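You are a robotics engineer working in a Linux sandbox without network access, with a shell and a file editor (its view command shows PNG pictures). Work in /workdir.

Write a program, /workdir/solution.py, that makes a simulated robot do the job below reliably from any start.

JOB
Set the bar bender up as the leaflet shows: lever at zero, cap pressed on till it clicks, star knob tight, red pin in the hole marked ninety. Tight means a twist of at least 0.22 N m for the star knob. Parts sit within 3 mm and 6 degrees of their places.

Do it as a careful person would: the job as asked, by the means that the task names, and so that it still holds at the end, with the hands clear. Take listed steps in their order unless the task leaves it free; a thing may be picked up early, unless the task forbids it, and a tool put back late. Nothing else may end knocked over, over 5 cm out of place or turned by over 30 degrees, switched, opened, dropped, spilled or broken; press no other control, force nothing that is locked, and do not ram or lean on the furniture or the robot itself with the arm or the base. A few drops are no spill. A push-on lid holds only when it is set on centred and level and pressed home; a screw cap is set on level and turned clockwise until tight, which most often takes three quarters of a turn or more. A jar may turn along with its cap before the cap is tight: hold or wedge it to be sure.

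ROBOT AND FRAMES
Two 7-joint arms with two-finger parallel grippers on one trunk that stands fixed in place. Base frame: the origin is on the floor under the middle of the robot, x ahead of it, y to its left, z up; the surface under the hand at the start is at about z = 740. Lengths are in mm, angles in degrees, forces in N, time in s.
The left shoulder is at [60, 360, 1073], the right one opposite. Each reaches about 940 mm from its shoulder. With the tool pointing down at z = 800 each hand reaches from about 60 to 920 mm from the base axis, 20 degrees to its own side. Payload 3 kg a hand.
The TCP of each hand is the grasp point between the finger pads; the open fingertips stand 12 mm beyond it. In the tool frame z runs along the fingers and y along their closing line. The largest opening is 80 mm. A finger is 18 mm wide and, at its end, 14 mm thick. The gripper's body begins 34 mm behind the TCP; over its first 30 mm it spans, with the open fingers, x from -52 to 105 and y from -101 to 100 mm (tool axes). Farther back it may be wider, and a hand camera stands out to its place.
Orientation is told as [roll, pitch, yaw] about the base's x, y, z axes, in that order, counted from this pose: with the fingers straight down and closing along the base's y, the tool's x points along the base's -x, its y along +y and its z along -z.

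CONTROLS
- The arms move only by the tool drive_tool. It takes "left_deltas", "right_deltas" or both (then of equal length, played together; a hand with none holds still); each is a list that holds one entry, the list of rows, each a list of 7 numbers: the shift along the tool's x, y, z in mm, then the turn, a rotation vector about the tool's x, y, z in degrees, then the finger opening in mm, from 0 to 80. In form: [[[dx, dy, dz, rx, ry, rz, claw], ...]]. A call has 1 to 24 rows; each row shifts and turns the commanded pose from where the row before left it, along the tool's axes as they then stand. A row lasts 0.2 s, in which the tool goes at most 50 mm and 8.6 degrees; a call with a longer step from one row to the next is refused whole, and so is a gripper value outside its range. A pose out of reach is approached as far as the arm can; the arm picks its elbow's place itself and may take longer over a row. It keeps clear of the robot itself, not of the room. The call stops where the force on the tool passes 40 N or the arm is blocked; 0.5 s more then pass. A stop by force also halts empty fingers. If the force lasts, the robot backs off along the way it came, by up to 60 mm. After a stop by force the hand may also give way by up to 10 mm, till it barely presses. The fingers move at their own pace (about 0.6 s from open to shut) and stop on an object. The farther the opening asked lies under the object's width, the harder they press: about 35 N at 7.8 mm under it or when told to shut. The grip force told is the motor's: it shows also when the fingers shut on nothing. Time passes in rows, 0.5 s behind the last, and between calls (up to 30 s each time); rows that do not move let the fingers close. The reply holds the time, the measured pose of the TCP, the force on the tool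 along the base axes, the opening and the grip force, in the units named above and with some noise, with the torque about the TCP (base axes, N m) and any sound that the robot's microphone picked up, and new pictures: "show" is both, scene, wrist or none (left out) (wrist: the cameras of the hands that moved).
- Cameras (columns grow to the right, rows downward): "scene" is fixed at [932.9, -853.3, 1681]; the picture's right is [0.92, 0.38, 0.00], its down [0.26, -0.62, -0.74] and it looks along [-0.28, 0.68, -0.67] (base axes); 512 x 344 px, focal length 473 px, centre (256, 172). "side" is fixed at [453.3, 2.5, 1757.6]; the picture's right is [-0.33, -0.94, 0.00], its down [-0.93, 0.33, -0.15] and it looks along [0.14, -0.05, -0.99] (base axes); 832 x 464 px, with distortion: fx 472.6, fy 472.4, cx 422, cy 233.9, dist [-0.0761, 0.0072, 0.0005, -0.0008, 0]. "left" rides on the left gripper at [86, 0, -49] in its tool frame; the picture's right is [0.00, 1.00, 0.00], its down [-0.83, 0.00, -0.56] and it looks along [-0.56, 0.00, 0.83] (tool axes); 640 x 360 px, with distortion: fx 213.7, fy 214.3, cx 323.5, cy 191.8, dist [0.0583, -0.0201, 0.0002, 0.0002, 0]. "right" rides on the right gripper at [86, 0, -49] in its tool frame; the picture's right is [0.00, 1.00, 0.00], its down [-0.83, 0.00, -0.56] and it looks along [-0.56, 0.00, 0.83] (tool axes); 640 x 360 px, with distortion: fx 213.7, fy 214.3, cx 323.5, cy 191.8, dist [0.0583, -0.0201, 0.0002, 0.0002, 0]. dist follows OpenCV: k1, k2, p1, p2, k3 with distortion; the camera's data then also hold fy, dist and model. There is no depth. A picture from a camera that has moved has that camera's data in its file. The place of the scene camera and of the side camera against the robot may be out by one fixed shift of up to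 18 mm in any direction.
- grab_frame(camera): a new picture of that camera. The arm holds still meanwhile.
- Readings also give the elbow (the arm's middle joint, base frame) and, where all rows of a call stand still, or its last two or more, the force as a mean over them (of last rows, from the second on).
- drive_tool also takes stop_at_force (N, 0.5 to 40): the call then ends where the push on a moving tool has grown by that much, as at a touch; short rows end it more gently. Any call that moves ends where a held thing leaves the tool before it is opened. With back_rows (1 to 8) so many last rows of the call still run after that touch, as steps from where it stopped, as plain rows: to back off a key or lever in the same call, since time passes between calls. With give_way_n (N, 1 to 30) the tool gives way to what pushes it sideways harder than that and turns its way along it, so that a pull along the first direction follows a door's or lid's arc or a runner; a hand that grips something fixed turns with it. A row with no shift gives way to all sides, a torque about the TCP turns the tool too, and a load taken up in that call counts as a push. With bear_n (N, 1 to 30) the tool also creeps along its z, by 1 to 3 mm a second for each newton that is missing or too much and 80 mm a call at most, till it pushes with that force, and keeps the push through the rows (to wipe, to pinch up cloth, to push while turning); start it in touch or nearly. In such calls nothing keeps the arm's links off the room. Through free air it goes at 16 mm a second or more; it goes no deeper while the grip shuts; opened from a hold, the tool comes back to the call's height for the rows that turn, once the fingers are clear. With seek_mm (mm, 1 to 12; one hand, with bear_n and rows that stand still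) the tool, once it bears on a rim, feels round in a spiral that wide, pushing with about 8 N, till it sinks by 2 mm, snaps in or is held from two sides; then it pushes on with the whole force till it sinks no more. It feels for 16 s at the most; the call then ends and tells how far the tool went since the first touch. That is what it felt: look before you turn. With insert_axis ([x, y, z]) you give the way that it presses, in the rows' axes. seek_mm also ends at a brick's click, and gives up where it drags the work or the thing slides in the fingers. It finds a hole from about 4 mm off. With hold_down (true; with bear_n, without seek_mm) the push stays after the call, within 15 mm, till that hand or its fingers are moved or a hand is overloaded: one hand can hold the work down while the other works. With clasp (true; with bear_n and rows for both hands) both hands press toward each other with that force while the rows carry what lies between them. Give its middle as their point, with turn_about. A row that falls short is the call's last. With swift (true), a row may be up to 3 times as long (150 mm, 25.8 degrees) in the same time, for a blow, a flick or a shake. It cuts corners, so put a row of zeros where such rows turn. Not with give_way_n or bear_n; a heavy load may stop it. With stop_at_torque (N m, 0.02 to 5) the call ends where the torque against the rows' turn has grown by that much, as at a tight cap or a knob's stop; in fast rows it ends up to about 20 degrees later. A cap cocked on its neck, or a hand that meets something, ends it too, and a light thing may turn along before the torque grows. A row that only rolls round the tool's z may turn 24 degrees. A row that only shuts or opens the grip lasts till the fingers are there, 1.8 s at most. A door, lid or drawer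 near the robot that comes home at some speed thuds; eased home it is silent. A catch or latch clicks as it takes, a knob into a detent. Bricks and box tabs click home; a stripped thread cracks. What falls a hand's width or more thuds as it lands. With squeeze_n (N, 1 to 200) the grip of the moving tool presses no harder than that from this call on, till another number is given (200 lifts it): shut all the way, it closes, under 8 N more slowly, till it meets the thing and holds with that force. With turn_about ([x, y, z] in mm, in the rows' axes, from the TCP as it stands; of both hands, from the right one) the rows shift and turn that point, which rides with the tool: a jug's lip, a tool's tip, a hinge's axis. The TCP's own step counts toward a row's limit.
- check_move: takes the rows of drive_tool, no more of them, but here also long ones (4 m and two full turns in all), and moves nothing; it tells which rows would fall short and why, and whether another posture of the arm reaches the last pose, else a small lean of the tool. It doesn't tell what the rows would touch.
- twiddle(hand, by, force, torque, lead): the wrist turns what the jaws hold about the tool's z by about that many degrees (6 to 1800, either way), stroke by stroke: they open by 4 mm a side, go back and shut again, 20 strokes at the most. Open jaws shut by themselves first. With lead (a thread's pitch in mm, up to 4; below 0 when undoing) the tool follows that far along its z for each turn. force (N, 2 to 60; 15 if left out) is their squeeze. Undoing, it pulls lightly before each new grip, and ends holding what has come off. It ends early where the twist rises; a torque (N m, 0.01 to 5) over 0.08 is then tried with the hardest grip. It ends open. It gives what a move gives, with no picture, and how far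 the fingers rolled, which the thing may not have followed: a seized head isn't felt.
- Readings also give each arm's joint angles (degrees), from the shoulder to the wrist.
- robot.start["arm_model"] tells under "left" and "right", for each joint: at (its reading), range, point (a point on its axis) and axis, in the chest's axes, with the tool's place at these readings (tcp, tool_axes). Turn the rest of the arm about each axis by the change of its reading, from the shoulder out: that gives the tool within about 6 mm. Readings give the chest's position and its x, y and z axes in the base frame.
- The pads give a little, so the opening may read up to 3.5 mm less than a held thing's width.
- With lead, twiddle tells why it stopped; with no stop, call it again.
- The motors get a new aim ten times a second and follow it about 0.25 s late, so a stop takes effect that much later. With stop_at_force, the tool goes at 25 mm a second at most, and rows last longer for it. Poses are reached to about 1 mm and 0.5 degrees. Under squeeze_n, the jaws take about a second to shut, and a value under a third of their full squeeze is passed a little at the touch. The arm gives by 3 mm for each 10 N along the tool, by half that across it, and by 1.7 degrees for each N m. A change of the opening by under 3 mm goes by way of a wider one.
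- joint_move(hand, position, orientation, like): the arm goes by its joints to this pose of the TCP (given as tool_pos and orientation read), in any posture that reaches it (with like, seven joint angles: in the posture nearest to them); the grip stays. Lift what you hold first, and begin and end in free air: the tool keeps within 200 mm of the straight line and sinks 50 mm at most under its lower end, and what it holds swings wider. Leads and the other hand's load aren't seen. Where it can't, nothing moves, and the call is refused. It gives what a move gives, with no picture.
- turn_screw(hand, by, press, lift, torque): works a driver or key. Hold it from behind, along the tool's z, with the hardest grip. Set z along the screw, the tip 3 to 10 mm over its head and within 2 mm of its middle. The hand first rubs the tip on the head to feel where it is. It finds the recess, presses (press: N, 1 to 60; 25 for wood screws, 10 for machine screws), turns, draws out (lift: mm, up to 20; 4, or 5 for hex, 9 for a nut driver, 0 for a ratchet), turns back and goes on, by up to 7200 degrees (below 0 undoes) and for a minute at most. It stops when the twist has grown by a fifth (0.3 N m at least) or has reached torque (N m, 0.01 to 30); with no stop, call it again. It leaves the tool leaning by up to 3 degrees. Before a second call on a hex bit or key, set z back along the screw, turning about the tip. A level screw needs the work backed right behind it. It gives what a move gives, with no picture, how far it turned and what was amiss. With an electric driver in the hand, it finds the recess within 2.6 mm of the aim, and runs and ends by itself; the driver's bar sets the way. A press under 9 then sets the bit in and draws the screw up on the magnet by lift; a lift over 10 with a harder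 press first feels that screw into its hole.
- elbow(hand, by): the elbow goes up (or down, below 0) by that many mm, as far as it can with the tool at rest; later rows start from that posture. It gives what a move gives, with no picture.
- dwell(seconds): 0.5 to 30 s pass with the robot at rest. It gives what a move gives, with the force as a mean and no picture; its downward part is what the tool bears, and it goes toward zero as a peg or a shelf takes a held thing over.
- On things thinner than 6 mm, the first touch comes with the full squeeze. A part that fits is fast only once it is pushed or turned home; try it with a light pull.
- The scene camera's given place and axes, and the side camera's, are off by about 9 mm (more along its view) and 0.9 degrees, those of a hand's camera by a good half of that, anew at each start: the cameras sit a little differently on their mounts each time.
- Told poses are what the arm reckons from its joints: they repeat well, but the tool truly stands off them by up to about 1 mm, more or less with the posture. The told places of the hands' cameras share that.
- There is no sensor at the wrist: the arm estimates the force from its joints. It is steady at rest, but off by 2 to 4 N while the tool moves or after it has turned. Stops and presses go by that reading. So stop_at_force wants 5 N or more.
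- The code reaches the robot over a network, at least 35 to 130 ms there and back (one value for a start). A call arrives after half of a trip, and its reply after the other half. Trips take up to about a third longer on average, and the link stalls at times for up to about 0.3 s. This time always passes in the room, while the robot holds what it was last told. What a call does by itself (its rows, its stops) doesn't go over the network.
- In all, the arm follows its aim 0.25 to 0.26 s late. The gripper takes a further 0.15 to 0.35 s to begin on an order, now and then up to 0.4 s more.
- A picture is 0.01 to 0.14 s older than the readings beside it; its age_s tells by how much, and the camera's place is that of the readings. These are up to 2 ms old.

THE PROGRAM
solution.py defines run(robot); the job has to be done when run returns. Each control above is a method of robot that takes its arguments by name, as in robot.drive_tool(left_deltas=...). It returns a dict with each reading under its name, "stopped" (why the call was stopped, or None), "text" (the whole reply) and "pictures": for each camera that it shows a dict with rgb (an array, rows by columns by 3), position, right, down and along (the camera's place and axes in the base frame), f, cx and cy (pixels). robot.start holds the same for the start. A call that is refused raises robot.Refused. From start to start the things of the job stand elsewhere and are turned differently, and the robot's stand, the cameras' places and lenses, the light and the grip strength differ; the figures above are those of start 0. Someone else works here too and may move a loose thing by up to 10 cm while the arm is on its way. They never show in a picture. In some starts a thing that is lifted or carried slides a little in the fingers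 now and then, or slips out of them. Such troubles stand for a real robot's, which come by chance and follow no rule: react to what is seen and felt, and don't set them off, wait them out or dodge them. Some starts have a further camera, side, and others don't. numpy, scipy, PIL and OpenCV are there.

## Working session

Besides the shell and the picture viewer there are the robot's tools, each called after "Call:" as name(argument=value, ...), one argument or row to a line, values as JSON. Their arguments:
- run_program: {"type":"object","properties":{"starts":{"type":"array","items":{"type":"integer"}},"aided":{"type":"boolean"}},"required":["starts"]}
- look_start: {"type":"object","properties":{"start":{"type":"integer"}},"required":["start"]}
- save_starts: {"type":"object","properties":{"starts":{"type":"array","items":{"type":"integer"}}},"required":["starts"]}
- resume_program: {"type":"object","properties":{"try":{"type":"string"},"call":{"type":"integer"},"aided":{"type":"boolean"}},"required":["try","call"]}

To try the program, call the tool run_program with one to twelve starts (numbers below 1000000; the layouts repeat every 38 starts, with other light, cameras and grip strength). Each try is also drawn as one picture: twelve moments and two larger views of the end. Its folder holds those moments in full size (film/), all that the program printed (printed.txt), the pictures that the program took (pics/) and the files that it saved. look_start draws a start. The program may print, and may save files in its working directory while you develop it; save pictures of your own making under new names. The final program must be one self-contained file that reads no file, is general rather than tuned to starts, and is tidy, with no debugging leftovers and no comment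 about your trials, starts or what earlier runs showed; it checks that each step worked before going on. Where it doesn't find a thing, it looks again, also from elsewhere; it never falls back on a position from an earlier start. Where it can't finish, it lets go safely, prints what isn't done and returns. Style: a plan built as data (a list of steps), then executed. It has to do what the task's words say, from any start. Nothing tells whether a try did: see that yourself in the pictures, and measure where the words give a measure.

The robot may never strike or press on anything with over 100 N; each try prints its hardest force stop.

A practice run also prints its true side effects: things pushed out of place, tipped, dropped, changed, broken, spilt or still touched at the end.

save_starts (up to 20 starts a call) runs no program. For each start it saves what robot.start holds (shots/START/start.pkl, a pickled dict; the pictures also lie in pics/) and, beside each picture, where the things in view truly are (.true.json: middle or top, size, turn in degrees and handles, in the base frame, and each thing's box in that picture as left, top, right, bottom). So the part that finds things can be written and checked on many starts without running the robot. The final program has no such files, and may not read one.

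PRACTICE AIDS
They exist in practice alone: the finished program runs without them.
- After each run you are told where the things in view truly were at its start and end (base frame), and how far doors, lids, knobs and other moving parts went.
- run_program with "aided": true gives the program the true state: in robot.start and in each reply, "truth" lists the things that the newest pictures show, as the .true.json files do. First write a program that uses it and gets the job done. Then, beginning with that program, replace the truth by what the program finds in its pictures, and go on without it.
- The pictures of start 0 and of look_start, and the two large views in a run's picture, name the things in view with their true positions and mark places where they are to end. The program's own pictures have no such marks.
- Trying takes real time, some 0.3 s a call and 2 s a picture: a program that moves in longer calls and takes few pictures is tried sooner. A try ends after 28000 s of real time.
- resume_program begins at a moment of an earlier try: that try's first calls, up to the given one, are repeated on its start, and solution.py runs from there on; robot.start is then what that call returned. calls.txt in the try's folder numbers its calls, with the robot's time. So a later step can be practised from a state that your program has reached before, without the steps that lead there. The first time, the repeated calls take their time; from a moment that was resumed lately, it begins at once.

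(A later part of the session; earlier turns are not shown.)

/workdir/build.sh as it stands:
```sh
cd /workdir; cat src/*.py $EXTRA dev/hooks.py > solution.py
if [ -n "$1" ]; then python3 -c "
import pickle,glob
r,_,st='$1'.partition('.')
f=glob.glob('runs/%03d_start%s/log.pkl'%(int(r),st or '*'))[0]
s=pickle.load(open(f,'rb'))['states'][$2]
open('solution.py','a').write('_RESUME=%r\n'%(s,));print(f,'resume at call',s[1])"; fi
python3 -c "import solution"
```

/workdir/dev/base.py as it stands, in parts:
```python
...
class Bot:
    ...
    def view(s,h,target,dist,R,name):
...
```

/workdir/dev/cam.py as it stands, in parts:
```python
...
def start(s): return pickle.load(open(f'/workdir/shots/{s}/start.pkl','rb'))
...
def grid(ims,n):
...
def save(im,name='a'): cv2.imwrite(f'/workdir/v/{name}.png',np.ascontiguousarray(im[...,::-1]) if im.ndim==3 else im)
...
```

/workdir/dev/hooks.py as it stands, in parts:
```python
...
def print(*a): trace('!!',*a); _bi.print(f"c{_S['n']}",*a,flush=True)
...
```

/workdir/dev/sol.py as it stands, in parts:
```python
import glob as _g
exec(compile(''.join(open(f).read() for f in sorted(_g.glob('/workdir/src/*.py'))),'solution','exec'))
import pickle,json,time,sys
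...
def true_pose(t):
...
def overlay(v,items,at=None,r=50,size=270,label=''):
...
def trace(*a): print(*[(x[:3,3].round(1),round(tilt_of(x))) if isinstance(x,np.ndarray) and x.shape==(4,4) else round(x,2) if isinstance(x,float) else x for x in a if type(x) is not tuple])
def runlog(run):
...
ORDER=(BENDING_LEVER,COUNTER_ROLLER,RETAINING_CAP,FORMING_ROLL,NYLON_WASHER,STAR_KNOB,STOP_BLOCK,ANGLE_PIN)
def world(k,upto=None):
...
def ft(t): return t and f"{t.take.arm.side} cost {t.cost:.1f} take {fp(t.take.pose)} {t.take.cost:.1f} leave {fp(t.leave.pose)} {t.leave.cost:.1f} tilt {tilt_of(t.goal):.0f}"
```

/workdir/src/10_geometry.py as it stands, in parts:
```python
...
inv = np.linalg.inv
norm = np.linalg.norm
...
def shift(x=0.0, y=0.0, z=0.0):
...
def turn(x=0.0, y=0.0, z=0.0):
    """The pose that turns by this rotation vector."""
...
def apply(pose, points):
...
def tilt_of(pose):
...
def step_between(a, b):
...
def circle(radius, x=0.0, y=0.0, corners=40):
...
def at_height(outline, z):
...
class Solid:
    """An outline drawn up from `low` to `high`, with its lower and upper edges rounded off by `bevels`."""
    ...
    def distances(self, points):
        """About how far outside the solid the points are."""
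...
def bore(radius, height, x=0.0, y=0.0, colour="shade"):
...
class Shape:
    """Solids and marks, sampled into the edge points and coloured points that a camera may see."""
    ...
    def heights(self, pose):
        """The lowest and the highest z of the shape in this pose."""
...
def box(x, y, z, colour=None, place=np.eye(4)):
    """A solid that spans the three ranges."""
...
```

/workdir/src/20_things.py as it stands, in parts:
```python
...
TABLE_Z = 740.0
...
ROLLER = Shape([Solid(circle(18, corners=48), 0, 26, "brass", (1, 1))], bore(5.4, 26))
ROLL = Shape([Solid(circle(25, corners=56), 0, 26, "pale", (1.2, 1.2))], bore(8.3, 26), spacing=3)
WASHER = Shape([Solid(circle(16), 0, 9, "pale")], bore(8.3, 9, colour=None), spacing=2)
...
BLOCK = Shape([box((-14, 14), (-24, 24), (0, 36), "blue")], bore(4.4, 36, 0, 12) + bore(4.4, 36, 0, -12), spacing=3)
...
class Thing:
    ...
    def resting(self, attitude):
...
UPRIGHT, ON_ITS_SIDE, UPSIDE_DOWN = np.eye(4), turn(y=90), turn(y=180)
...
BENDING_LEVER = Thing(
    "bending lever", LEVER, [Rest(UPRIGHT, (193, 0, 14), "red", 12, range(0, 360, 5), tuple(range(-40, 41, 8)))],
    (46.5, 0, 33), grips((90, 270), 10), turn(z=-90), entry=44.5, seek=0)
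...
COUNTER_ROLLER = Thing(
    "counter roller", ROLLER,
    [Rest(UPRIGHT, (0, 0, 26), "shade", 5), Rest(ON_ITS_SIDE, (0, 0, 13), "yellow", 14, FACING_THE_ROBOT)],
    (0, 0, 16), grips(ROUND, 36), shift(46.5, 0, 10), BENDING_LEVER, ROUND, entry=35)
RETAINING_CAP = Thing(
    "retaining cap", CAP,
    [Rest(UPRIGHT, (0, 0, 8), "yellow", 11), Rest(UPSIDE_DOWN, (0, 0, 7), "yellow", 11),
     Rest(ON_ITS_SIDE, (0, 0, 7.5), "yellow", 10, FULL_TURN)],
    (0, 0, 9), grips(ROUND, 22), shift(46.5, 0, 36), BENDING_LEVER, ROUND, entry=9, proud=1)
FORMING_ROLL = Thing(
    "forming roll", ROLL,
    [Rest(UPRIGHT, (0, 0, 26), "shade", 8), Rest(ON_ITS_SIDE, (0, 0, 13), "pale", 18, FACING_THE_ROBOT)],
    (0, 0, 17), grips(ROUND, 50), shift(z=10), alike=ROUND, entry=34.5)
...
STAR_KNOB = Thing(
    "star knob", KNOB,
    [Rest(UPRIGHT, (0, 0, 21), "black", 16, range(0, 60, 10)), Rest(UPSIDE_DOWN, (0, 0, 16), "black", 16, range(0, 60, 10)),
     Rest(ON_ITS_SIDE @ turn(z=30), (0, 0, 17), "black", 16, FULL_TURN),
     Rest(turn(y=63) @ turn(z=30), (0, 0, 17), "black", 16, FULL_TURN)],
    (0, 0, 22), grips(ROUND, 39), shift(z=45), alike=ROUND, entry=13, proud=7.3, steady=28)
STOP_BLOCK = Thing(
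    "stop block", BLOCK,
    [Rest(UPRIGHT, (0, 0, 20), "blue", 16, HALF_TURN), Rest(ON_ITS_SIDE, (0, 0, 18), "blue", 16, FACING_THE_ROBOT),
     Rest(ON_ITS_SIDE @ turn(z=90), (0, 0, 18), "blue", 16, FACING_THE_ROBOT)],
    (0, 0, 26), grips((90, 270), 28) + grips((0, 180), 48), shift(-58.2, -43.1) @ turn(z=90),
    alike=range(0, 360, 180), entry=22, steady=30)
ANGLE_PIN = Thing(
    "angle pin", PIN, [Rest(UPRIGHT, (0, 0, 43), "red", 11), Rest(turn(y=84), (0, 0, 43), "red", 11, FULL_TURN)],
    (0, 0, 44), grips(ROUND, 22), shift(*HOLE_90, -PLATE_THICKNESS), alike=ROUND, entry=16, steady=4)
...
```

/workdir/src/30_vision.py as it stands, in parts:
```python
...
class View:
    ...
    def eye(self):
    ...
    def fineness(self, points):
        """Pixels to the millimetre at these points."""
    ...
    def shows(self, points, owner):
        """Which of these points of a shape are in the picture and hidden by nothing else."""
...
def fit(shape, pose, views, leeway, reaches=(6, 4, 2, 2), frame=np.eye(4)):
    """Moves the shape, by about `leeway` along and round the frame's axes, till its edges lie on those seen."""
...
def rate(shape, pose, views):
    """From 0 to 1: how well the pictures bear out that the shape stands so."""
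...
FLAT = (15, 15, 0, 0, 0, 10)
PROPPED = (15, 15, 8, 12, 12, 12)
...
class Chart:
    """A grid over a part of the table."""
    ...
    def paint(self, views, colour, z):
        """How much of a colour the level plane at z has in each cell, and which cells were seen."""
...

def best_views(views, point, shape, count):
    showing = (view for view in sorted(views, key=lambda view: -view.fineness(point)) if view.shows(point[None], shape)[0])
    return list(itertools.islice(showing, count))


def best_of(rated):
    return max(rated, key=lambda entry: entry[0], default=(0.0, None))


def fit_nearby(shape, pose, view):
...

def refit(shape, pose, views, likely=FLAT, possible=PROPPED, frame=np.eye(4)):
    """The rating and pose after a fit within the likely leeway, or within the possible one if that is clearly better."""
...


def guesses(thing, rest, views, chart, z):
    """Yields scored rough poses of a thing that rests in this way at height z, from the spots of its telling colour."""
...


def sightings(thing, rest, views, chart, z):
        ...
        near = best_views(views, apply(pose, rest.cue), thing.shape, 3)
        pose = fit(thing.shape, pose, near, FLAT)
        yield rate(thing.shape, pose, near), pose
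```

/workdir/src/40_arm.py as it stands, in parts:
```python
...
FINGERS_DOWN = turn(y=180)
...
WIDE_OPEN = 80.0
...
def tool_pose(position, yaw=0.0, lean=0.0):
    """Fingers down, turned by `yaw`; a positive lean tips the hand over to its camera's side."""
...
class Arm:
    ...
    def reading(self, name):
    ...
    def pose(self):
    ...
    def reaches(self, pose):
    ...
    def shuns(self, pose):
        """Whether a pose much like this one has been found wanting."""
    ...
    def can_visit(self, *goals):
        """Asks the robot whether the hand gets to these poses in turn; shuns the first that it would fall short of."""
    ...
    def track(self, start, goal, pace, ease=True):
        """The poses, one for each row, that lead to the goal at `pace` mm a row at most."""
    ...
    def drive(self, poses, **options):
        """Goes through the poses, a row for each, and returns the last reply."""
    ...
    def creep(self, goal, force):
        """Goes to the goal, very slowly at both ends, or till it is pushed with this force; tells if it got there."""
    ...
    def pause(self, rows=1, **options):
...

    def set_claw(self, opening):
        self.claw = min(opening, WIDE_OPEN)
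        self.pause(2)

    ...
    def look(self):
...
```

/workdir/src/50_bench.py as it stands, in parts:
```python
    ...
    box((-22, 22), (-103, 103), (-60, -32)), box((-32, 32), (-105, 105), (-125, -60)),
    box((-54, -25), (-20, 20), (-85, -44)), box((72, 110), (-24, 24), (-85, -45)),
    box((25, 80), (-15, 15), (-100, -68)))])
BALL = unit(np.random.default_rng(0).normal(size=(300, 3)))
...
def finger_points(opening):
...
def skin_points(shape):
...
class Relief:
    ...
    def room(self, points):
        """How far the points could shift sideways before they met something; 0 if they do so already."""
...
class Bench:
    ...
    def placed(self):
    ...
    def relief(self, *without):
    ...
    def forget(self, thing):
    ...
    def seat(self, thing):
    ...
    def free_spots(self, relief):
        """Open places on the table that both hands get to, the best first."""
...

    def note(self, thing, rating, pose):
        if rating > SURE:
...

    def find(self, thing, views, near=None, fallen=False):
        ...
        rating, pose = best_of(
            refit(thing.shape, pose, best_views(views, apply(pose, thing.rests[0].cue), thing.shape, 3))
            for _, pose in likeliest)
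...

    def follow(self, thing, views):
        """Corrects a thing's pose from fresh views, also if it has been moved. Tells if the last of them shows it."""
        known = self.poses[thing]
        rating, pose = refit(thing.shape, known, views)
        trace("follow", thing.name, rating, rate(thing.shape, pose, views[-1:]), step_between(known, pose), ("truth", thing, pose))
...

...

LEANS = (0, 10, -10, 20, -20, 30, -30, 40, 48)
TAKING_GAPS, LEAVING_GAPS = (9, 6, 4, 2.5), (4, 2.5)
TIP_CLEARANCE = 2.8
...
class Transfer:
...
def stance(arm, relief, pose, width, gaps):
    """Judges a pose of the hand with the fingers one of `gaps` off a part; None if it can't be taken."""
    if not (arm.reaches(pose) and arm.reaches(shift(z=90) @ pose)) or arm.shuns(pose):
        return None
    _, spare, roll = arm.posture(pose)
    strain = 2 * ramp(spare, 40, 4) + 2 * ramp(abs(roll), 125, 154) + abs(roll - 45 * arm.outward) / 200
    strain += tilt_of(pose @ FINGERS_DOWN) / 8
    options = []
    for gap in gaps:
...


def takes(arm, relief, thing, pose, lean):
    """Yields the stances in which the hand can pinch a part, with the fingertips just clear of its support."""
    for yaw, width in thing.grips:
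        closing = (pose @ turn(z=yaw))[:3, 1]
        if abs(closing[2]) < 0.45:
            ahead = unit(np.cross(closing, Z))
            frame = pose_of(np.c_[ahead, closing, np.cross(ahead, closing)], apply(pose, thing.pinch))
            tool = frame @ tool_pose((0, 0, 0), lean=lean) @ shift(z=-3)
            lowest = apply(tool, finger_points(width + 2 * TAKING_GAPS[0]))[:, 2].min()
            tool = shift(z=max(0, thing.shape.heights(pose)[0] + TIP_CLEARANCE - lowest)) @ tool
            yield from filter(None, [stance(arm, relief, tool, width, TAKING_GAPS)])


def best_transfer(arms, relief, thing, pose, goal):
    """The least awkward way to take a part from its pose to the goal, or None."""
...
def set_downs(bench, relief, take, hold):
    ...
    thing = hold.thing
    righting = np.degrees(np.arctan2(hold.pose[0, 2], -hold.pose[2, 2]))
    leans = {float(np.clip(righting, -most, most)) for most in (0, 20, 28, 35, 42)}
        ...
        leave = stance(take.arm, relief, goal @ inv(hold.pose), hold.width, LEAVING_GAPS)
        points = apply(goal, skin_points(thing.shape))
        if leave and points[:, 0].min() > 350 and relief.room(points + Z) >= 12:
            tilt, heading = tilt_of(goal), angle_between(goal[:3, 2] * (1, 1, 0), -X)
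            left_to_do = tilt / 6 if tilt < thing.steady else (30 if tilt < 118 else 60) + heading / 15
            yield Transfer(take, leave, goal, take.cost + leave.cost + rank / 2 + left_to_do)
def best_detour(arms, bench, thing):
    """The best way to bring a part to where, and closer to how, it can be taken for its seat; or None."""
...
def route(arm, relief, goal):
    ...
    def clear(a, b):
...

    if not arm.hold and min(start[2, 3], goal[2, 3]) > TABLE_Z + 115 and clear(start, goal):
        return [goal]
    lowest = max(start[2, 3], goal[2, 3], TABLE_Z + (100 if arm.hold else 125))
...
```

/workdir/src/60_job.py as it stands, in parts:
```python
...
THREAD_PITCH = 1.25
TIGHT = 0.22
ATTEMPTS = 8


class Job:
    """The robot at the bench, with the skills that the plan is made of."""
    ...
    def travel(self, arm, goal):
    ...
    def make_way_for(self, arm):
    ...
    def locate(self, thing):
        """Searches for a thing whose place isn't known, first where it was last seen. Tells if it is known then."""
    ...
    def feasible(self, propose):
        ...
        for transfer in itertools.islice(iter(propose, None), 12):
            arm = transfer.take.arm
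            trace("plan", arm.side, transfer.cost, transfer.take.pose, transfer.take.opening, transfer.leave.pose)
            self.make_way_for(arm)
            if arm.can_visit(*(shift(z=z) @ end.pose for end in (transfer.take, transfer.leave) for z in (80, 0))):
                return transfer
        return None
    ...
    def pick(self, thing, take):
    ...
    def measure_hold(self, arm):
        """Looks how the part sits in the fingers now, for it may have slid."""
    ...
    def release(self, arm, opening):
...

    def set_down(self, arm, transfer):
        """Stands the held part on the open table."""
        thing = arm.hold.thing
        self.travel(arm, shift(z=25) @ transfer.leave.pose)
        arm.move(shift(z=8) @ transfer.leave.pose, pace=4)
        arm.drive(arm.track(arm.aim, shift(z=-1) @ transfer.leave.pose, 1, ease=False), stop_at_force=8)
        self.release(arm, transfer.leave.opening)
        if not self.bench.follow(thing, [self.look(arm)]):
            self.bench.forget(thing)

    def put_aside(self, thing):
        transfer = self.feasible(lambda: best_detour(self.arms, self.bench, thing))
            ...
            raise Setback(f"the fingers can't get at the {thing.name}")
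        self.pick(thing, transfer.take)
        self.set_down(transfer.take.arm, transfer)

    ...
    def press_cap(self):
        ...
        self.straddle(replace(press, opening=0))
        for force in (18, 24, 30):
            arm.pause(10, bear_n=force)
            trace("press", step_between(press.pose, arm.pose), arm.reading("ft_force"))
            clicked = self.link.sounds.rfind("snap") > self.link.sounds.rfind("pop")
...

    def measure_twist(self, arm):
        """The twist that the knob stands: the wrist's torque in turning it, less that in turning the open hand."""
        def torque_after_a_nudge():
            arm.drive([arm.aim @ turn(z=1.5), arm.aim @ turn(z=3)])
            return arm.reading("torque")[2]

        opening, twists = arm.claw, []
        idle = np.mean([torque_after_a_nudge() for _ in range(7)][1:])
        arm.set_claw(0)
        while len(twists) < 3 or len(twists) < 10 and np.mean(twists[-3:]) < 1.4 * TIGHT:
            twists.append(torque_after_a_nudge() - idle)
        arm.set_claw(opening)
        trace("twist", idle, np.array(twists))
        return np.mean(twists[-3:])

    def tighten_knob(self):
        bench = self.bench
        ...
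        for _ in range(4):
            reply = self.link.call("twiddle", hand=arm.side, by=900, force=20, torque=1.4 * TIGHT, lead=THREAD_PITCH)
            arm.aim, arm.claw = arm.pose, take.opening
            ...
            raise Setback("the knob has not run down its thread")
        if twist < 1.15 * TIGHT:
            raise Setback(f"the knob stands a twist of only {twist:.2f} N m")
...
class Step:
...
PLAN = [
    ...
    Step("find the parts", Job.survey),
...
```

```bash
cd /workdir/dev && cat > t13.py <<'E'
from sol import *
L=runlog('17.1');v=L['V'](33);P=true_pose(v.e['truth']['forming roll'])
near=fit(ROLL,P,[v],FLAT);far=fit(ROLL,near,[v],PROPPED)
ims=[overlay(v,[],P[:3,3]+13*Z,45,400),overlay(v,[(ROLL,near)],P[:3,3]+13*Z,45,400,'%.2f'%rate(ROLL,near,[v])),overlay(v,[(ROLL,far)],P[:3,3]+13*Z,45,400,'%.2f'%rate(ROLL,far,[v]))]
print(step_between(P,near),step_between(P,far))
L=runlog('17.8');views=[L['V'](i) for i in range(18)]
ch=Chart();a,_=ch.paint(views,'blue',760)
ims.append(cv2.resize(np.dstack([(a*255).astype(np.uint8)]*3),(400,400)))
P=true_pose(views[4].e['truth']['stop block'])
for v in best_views(views,P[:3,3]+20*Z,BLOCK,2): ims.append(overlay(v,[],P[:3,3]+13*Z,65,400,'%.2f'%rate(BLOCK,fit(BLOCK,P,[v],FLAT),[v])))
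for g in sorted(guesses(STOP_BLOCK,STOP_BLOCK.rests[0],views,ch,740),key=lambda g:-g[0])[:16]: print(round(g[0],2),g[1][:3,3])
save(grid(ims,3))
E
python3 t13.py
```

```text
[ 0.21  0.13 -0.   -0.    0.    0.  ] [ 1.85  6.34 -6.11  3.95 -1.42  0.08]
0.47 [ 500.48 -156.27  740.  ]
0.23 [ 428.4 -603.2  740. ]
0.23 [ 380.4 -594.6  740. ]
0.2 [ 290.4 -594.6  740. ]
0.18 [ 321.6 -669.6  740. ]
0.14 [886.9   50.39 740.  ]
0.13 [884.51 -99.74 740.  ]
0.04 [897.26 108.66 740.  ]
```

View /workdir/v/a.png

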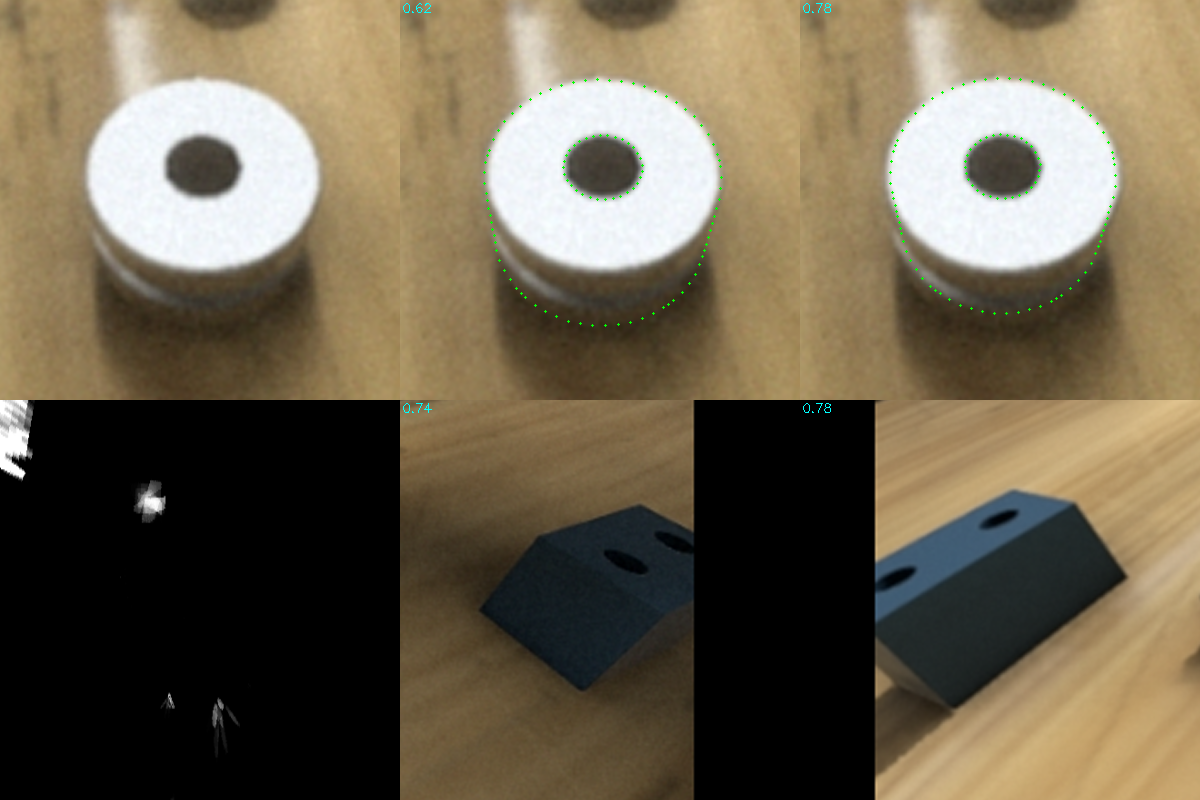

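```bash
cd /workdir && python3 - <<'E'
def sub(p,*pairs):
    p='/workdir/src/'+p; s=open(p).read()
    for a,b in zip(pairs[::2],pairs[1::2]):
        assert s.count(a)==1,(p,a,s.count(a)); s=s.replace(a,b)
    open(p,'w').write(s)
open('/workdir/dev/ed.py','w').write('''def sub(p,*pairs):
    import glob
    p=glob.glob('/workdir/src/'+p+'*')[0] if p[0].isdigit() else '/workdir/'+p; s=open(p).read()
    for a,b in zip(pairs[::2],pairs[1::2]):
        if type(a) is tuple:
            assert s.count(a[0])==1,(p,a,s.count(a[0])); i=s.index(a[0]); j=s.index(a[1],i); s=s[:i]+b+s[j:]
        else:
            assert s.count(a)==1,(p,a,s.count(a)); s=s.replace(a,b)
    open(p,'w').write(s)
''')
E
cd dev; python3 - <<'E'
from ed import sub
sub('20','ROLL = Shape([Solid(circle(25, corners=56), 0, 26, "pale", (1.2, 1.2))], bore(8.3, 26), spacing=3)',
 'ROLL = Shape([Solid(circle(24.6, corners=56), 0, 26, "pale")], bore(8.3, 26), spacing=3)')
sub('30',('def best_views','def best_of'),'''def best_views(views, point, shape, count):
    """The views that show the point, and the room round it, in most detail."""
    around = point + at_height([(0, 0), *circle(22, corners=6)], 0)
    shown = [(view.shows(around, shape), view) for view in views]
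    worth = [(view.fineness(point) * seen.mean() ** 3, view) for seen, view in shown if seen[0]]
    return [view for _, view in sorted(worth, key=lambda entry: -entry[0])[:count]]


''',
('def refit(','def guesses'),'''def refit(shape, pose, views, likely, possible, frame=np.eye(4), plausible=lambda pose: True):
    """The rating and pose after a fit within the likely leeway, or within the possible one if that is clearly better."""
    near = fit(shape, pose, views, likely, frame=frame)
    far = fit(shape, near, views, possible, frame=frame)
    return best_of([(rate(shape, near, views), near), ((rate(shape, far, views) - 0.08) * plausible(far), far)])


''',
'''        pose = fit(thing.shape, pose, near, FLAT)
        yield rate(thing.shape, pose, near), pose
''','''        fits = [fit(thing.shape, pose, near, FLAT, reaches) for reaches in ((5, 3, 2), (12, 7, 4, 2))]
        yield best_of((rate(thing.shape, fitted, near), fitted) for fitted in fits)
''')
sub('50','''    box((-54, -25), (-20, 20), (-85, -44)), box((72, 110), (-24, 24), (-85, -45)),
    box((25, 80), (-15, 15), (-100, -68)))])''','''    box((-56, -25), (-20, 20), (-85, -43)), box((25, 80), (-15, 15), (-100, -68)),
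    box((72, 92), (-24, 24), (-85, -45)), box((92, 108), (-24, 24), (-85, -53)))])''',
'LEANS = (0, 10, -10, 20, -20, 30, -30, 40, 48)','LEANS = (0, 10, -10, 20, -20, -30, 34, -42, -51)',
'''    def note(self, thing''','''    def settle(self, thing, pose, views):
        """The rating and pose of a loose thing, fitted to the views. It may lean only where something props it."""
        def propped(leaning):
            points = apply(leaning, skin_points(thing.shape))
            gap = min(solid.distances(apply(inv(place), points)).min()
                      for shape, place in self.placed() if shape is not thing.shape for solid in shape.solids)
            return abs(gap) < 2.5 and points[:, 2].min() > self.floor - 2

        return refit(thing.shape, pose, views, FLAT, PROPPED, plausible=propped)

    def note(self, thing''',
'refit(thing.shape, pose, best_views(','self.settle(thing, pose, best_views(',
'refit(thing.shape, known, views)','self.settle(thing, known, views)',
('            lowest = apply(tool, finger_points','            yield from filter'),'''            tips = finger_points(width + 2 * TAKING_GAPS[0])
            if tilt_of(pose) < 135:
                tool = shift(*pose[:3, 2] * max(0, TIP_CLEARANCE - apply(inv(pose) @ tool, tips)[:, 2].min())) @ tool
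            tool = shift(z=max(0, thing.shape.heights(pose)[0] + TIP_CLEARANCE - apply(tool, tips)[:, 2].min())) @ tool
''',
"with the fingertips just clear of its support.","with the fingertips clear of its support and its foot.",
('    righting = ','        points = apply(goal'),'''    righting = np.degrees(np.arctan2(-hold.pose[0, 2], -hold.pose[2, 2]))
    leans = {float(np.clip(righting, -1.5 * most, most)) for most in (0, 20, 28, 34)}
    for (rank, spot), lean, yaw in itertools.product(enumerate(bench.free_spots(relief)), leans, range(0, 360, 30)):
        tool = tool_pose(spot, yaw, lean)
        lowest = min(thing.shape.heights(tool @ hold.pose)[0],
                     apply(tool, finger_points(WIDE_OPEN))[:, 2].min() - TIP_CLEARANCE)
        tool = shift(z=bench.floor - lowest) @ tool
        goal, leave = tool @ hold.pose, stance(take.arm, relief, tool, hold.width, LEAVING_GAPS)
''')
sub('60',
'''        arm.drive(arm.track(arm.aim, shift(z=-1) @ transfer.leave.pose, 1, ease=False), stop_at_force=8)
''','''        arm.creep(shift(z=-0.7) @ transfer.leave.pose, 8)
''',
'''        if not self.bench.follow(thing, [self.look(arm)]):
            self.bench.forget(thing)
''','''        self.bench.forget(thing)
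        self.locate(thing)
''',
('        for force in (18, 24, 30):','            trace("press"'),'''        for depth in (12, 15, 18):
            arm.drive(arm.track(arm.aim, shift(z=-depth) @ press.pose, 1, ease=False), stop_at_force=32)
''',
('    def measure_twist','    def tighten_knob'),'''    def measure_twist(self, arm):
        """The least twist that the knob is shown to stand, by the wrist's torque with the fingers shut and open."""
        def torque_after_a_nudge():
            arm.drive([arm.aim @ turn(z=1.5), arm.aim @ turn(z=3)])
            return arm.reading("torque")[2]

        opening, twists = arm.claw, [0.0]
        idle = np.mean([torque_after_a_nudge() for _ in range(7)][1:])
        arm.set_claw(0, squeeze=30)
        while len(twists) < 12 and max(twists) < 1.25 * TIGHT:
            twists.append(torque_after_a_nudge() - idle - TORQUE_NOISE)
        arm.set_claw(opening)
        trace("twist", idle, np.array(twists))
        return max(twists)

''','if twist < 1.15 * TIGHT:','if twist < TIGHT:','TIGHT = 0.22\n','TIGHT = 0.22\nTORQUE_NOISE = 0.1\n',
'torque=1.4 * TIGHT','torque=1.6 * TIGHT')
sub('40','''    def set_claw(self, opening):
        self.claw = min(opening, WIDE_OPEN)
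        self.pause(2)''','''    def set_claw(self, opening, squeeze=200):
        self.claw = min(opening, WIDE_OPEN)
        self.pause(2, squeeze_n=squeeze)''')
E
cat > t12.py <<'E'
from sol import *
rng=np.random.default_rng(int(sys.argv[1]))
for th in ORDER[1:]:
  for rest in th.rests[1:]:
    for n in range(3 if th is not ANGLE_PIN else 10):
        k=rng.integers(20);arms,b=world(k,th);rel=b.relief(th)
        while 1:
            b.poses[th]=shift(rng.uniform(450,880),rng.uniform(-400,400),740)@turn(z=rng.uniform(0,360))@th.resting(rest.attitude)
            if rel.room(apply(b.poses[th],skin_points(th.shape))+Z): break
        t=time.time();d=best_transfer(arms,rel,th,b.poses[th],b.seat(th))
        print(th.name[-6:],k,round(tilt_of(b.poses[th])),'direct' if d else 'detour',ft(d or best_detour(arms,b,th)),round(time.time()-t))
E
python3 t12.py 0
```

```text
roller 17 90 detour None 1
roller 12 90 direct left cost 15.1 take <785 319 770.5 yaw -142 lean -47> 8.2 leave <643 81 784.3 yaw 30 lean 39> 6.3 tilt 0 1
roller 19 90 direct left cost 16.8 take <691 331 770.5 yaw -66 lean -47> 9.3 leave <643 -69 784.3 yaw 30 lean 39> 6.9 tilt 0 3
ng cap 14 180 detour left cost 39.4 take <450 286 757.8 yaw -8 lean 34> 4.9 leave <440 100 758.6 yaw -0 lean -30> 4.5 tilt 116 7
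ng cap 15 180 detour right cost 39.4 take <525 289 757.8 yaw 55 lean 34> 4.9 leave <480 0 758.6 yaw -0 lean -30> 4.5 tilt 116 3
ng cap 14 180 detour right cost 40.4 take <580 -62 757.7 yaw 0 lean -30> 4.9 leave <440 100 758.4 yaw 180 lean 34> 5.5 tilt 116 8
ng cap 0 90 direct left cost 15.5 take <725 107 768.5 yaw -138 lean -39> 7.1 leave <704 -49 809.5 yaw -70 lean 48> 7.8 tilt 0 1
ng cap 2 90 direct left cost 14.1 take <632 396 757.7 yaw -7 lean -42> 5.9 leave <698 -115 809.5 yaw -10 lean 48> 7.8 tilt 0 2
ng cap 7 90 direct right cost 14.4 take <495 175 756.2 yaw 9 lean 10> 2.1 leave <750 -19 805.7 yaw -150 lean -80> 11.8 tilt 0 5
g roll 13 90 detour right cost 13.8 take <598 -23 766.8 yaw -40 lean -42> 6.5 leave <480 0 764.9 yaw 30 lean 34> 4.9 tilt 14 5
g roll 1 90 detour None 1
g roll 18 90 direct left cost 14.0 take <491 247 766.5 yaw -77 lean -51> 7.2 leave <705 82 785.3 yaw -80 lean 39> 6.3 tilt 0 3
washer 6 90 detour right cost 39.5 take <820 -342 761.4 yaw -59 lean 0> 25.5 leave <480 0 763.8 yaw 60 lean -51> 7.5 tilt 39 1
washer 4 90 direct left cost 14.2 take <519 -57 764.3 yaw -73 lean -41> 6.1 leave <699 36 809.5 yaw -40 lean 48> 7.7 tilt 0 4
washer 14 90 direct right cost 14.0 take <478 -60 763.9 yaw 71 lean -50> 7.3 leave <704 -78 809.8 yaw 90 lean 39> 6.3 tilt 0 3
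r knob 4 180 detour left cost 39.4 take <488 65 757.8 yaw -32 lean 34> 4.9 leave <480 0 767.8 yaw -0 lean -30> 4.5 tilt 116 4
r knob 18 180 detour left cost 39.1 take <535 354 757.2 yaw 1 lean 20> 3.1 leave <480 0 766.5 yaw -0 lean -42> 6.0 tilt 118 3
r knob 13 180 detour right cost 39.4 take <494 102 757.8 yaw 44 lean 34> 4.9 leave <480 0 767.2 yaw -0 lean -30> 4.5 tilt 116 3
r knob 8 90 direct left cost 14.6 take <739 388 764.8 yaw -18 lean -29> 5.5 leave <652 -18 824.5 yaw -30 lean 60> 8.6 tilt 0 1
r knob 8 90 direct left cost 13.4 take <626 207 764.4 yaw -1 lean 0> 0.7 leave <656 -17 823.0 yaw 70 lean -90> 12.2 tilt 0 4
r knob 8 90 direct left cost 14.0 take <773 361 764.4 yaw -139 lean 10> 2.6 leave <653 -18 823.5 yaw 140 lean -80> 10.9 tilt 0 2
r knob 10 63 direct left cost 9.9 take <783 338 764.2 yaw -12 lean -10> 1.9 leave <653 -19 824.8 yaw -30 lean 53> 7.7 tilt 0 1
r knob 17 63 direct left cost 12.9 take <840 379 767.2 yaw -6 lean 0> 3.7 leave <650 83 825.8 yaw -20 lean 62> 8.8 tilt 0 1
r knob 0 63 direct left cost 10.0 take <530 365 763.9 yaw -40 lean -30> 4.5 leave <704 -19 825.5 yaw -30 lean 33> 5.1 tilt 0 2
 block 7 90 detour right cost 13.7 take <821 -194 757.0 yaw 14 lean 10> 1.9 leave <480 0 771.4 yaw 30 lean -51> 7.0 tilt 29 1
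 block 16 90 detour left cost 13.5 take <667 352 757.7 yaw 15 lean -42> 6.2 leave <450 0 771.5 yaw -30 lean 34> 5.0 tilt 14 1
 block 16 90 detour left cost 13.0 take <429 204 757.8 yaw 5 lean 34> 5.1 leave <450 0 769.1 yaw -30 lean -51> 7.0 tilt 5 4
 block 14 90 direct left cost 14.1 take <454 -113 766.8 yaw -25 lean 20> 3.3 leave <644 -113 783.0 yaw 180 lean -70> 10.2 tilt 0 0
 block 17 90 detour None 1
 block 19 90 detour None 0
le pin 9 84 detour right cost 42.3 take <777 -259 763.3 yaw 145 lean -30> 11.0 leave <480 0 780.4 yaw 180 lean 0> 1.3 tilt 54 1
le pin 8 84 detour right cost 33.8 take <860 -405 761.9 yaw 117 lean -10> 3.0 leave <450 0 761.1 yaw -0 lean 0> 0.8 tilt 94 4
le pin 15 84 detour right cost 12.7 take <776 -358 763.4 yaw -50 lean 33> 5.8 leave <480 0 786.9 yaw 30 lean -50> 6.9 tilt 0 4
le pin 8 84 direct left cost 13.3 take <477 167 763.4 yaw -80 lean 33> 5.4 leave <727 11 786.9 yaw 70 lean -50> 7.2 tilt 0 4
le pin 19 84 detour right cost 35.1 take <884 -332 766.9 yaw 133 lean -9> 4.2 leave <450 0 765.6 yaw -0 lean 0> 0.8 tilt 94 3
le pin 14 84 direct left cost 15.6 take <434 -76 768.4 yaw 153 lean -39> 7.0 leave <764 -35 787.8 yaw -80 lean 42> 8.0 tilt 0 8
le pin 6 84 direct left cost 13.3 take <600 260 763.4 yaw -44 lean -41> 6.1 leave <720 112 787.2 yaw -90 lean 42> 6.7 tilt 0 3
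le pin 9 84 detour right cost 12.0 take <619 -285 757.3 yaw -43 lean -51> 7.2 leave <480 0 786.9 yaw 30 lean 33> 4.8 tilt 0 6
le pin 5 84 detour left cost 32.0 take <776 347 754.8 yaw -27 lean 0> 0.7 leave <480 0 754.8 yaw 180 lean 0> 1.3 tilt 84 2
le pin 16 84 direct left cost 14.3 take <772 334 768.4 yaw 87 lean -39> 6.6 leave <714 -35 787.8 yaw -80 lean 42> 7.1 tilt 0 4
```

```bash
cd /workdir/dev; python3 - <<'E'
from ed import sub
sub('50',
'''    if not (arm.reaches(pose) and arm.reaches(shift(z=90) @ pose)) or arm.shuns(pose):
''','''    slant = tilt_of(pose @ FINGERS_DOWN)
    if slant > 53 or not (arm.reaches(pose) and arm.reaches(shift(z=90) @ pose)) or arm.shuns(pose):
''',
'''    strain += tilt_of(pose @ FINGERS_DOWN) / 8
''','''    strain += slant / 8
''',
'''    for yaw, width in thing.grips:
        closing = (pose @ turn(z=yaw))[:3, 1]
''','''    pinches = [(thing.pinch, (pose @ turn(z=yaw))[:3, 1], width) for yaw, width in thing.grips]
    if thing is not BENDING_LEVER:
        length = thing.shape.heights(UPRIGHT)[1]
        pinches += [((0, 0, length / 2), way * pose[:3, 2], length) for way in (1, -1)]
    for pinch, closing, width in pinches:
''','apply(pose, thing.pinch))\n            tool = frame','apply(pose, pinch))\n            tool = frame',
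"left_to_do = tilt / 6 if tilt < thing.steady else (30 if tilt < 118 else 60) + heading / 15",
"left_to_do = tilt / 3 if tilt < thing.steady else 30 + abs(tilt - 88) / 2 + heading / 15")
sub('60',
('    def set_down(','        self.bench.forget(thing)\n        self.locate'),'''    def set_down(self, arm, transfer):
        """Stands the held part on the open table, and looks how it has come to rest."""
        thing, tool = arm.hold.thing, transfer.goal @ inv(arm.hold.pose)
        self.travel(arm, shift(z=20) @ tool)
        arm.creep(shift(z=-0.7) @ tool, 8)
        self.release(arm, transfer.leave.opening)
''',
'''        self.pick(thing, transfer.take)
        self.set_down(transfer.take.arm, transfer)''','''        arm = transfer.take.arm
        self.pick(thing, transfer.take)
        self.travel(arm, shift(z=60) @ transfer.leave.pose)
        self.measure_hold(arm)
        self.set_down(arm, transfer)''')
sub('50','''    if not arm.hold and min(start[2, 3], goal[2, 3]) > TABLE_Z + 115 and clear(start, goal):
''','''    aloft = not arm.hold and min(start[2, 3], goal[2, 3]) > TABLE_Z + 115
    if (aloft or norm((goal - start)[:2, 3]) < 10) and clear(start, goal):
''')
E
cat > x2.py <<'E'

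def _tip(self,thing,target):
    bench=self.bench; rng=np.random.default_rng(int(abs(bench.plate[0,3]*1e4))+len(thing.name)+target)
    if target==180 and rng.random()<0.35: return
    self.locate(thing); rel=bench.relief(thing); pose=bench.poses[thing]; opts=[]
    for arm in self.arms:
        for l1,l2 in ((34,-51),(-51,34),(20,-51),(-42,34),(10,-51)):
            for t in takes(arm,rel,thing,pose,l1):
                opts.append((t.cost+abs(tilt_of(tool_pose((0,0,0),0,l2)@inv(t.pose)@pose)-target)/4+rng.random()*3,t,l2))
    for c,t,l2 in sorted(opts,key=lambda o:o[0])[:40]:
        arm=t.arm;hold=inv(t.pose)@pose
        for k in range(30):
            tool=tool_pose((rng.uniform(450,750),rng.uniform(-100,400)*arm.outward,0),rng.uniform(0,360),l2)
            tool=shift(z=bench.floor-min(thing.shape.heights(tool@hold)[0]-1,apply(tool,finger_points(80))[:,2].min()-3))@tool
            s=stance(arm,rel,tool,t.width,LEAVING_GAPS)
            if s and s.cost<9 and rel.room(apply(tool@hold,skin_points(thing.shape))+Z)>=20: break
        else: continue
        self.make_way_for(arm)
        if not arm.can_visit(*(shift(z=z)@p for p in (t.pose,tool) for z in (80,0))): continue
        self.pick(thing,t); self.travel(arm,shift(z=20)@tool); arm.creep(tool,8); self.release(arm,s.opening); bench.forget(thing)
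        print('tipped',thing.name,target); return
for _t,_ts in ((COUNTER_ROLLER,(90,)),(RETAINING_CAP,(90,180)),(FORMING_ROLL,(90,)),(STAR_KNOB,(90,180)),(STOP_BLOCK,(90,)),(ANGLE_PIN,(90,))):
    _i=[i for i,s in enumerate(PLAN) if s.skill is Job.install and s.things==(_t,)][0]
    PLAN[_i:_i]=[Step('tip '+_t.name,_tip,(_t,a)) for a in _ts]
E
cd ..; EXTRA=dev/x2.py sh build.sh
```

```text
(no output)
```

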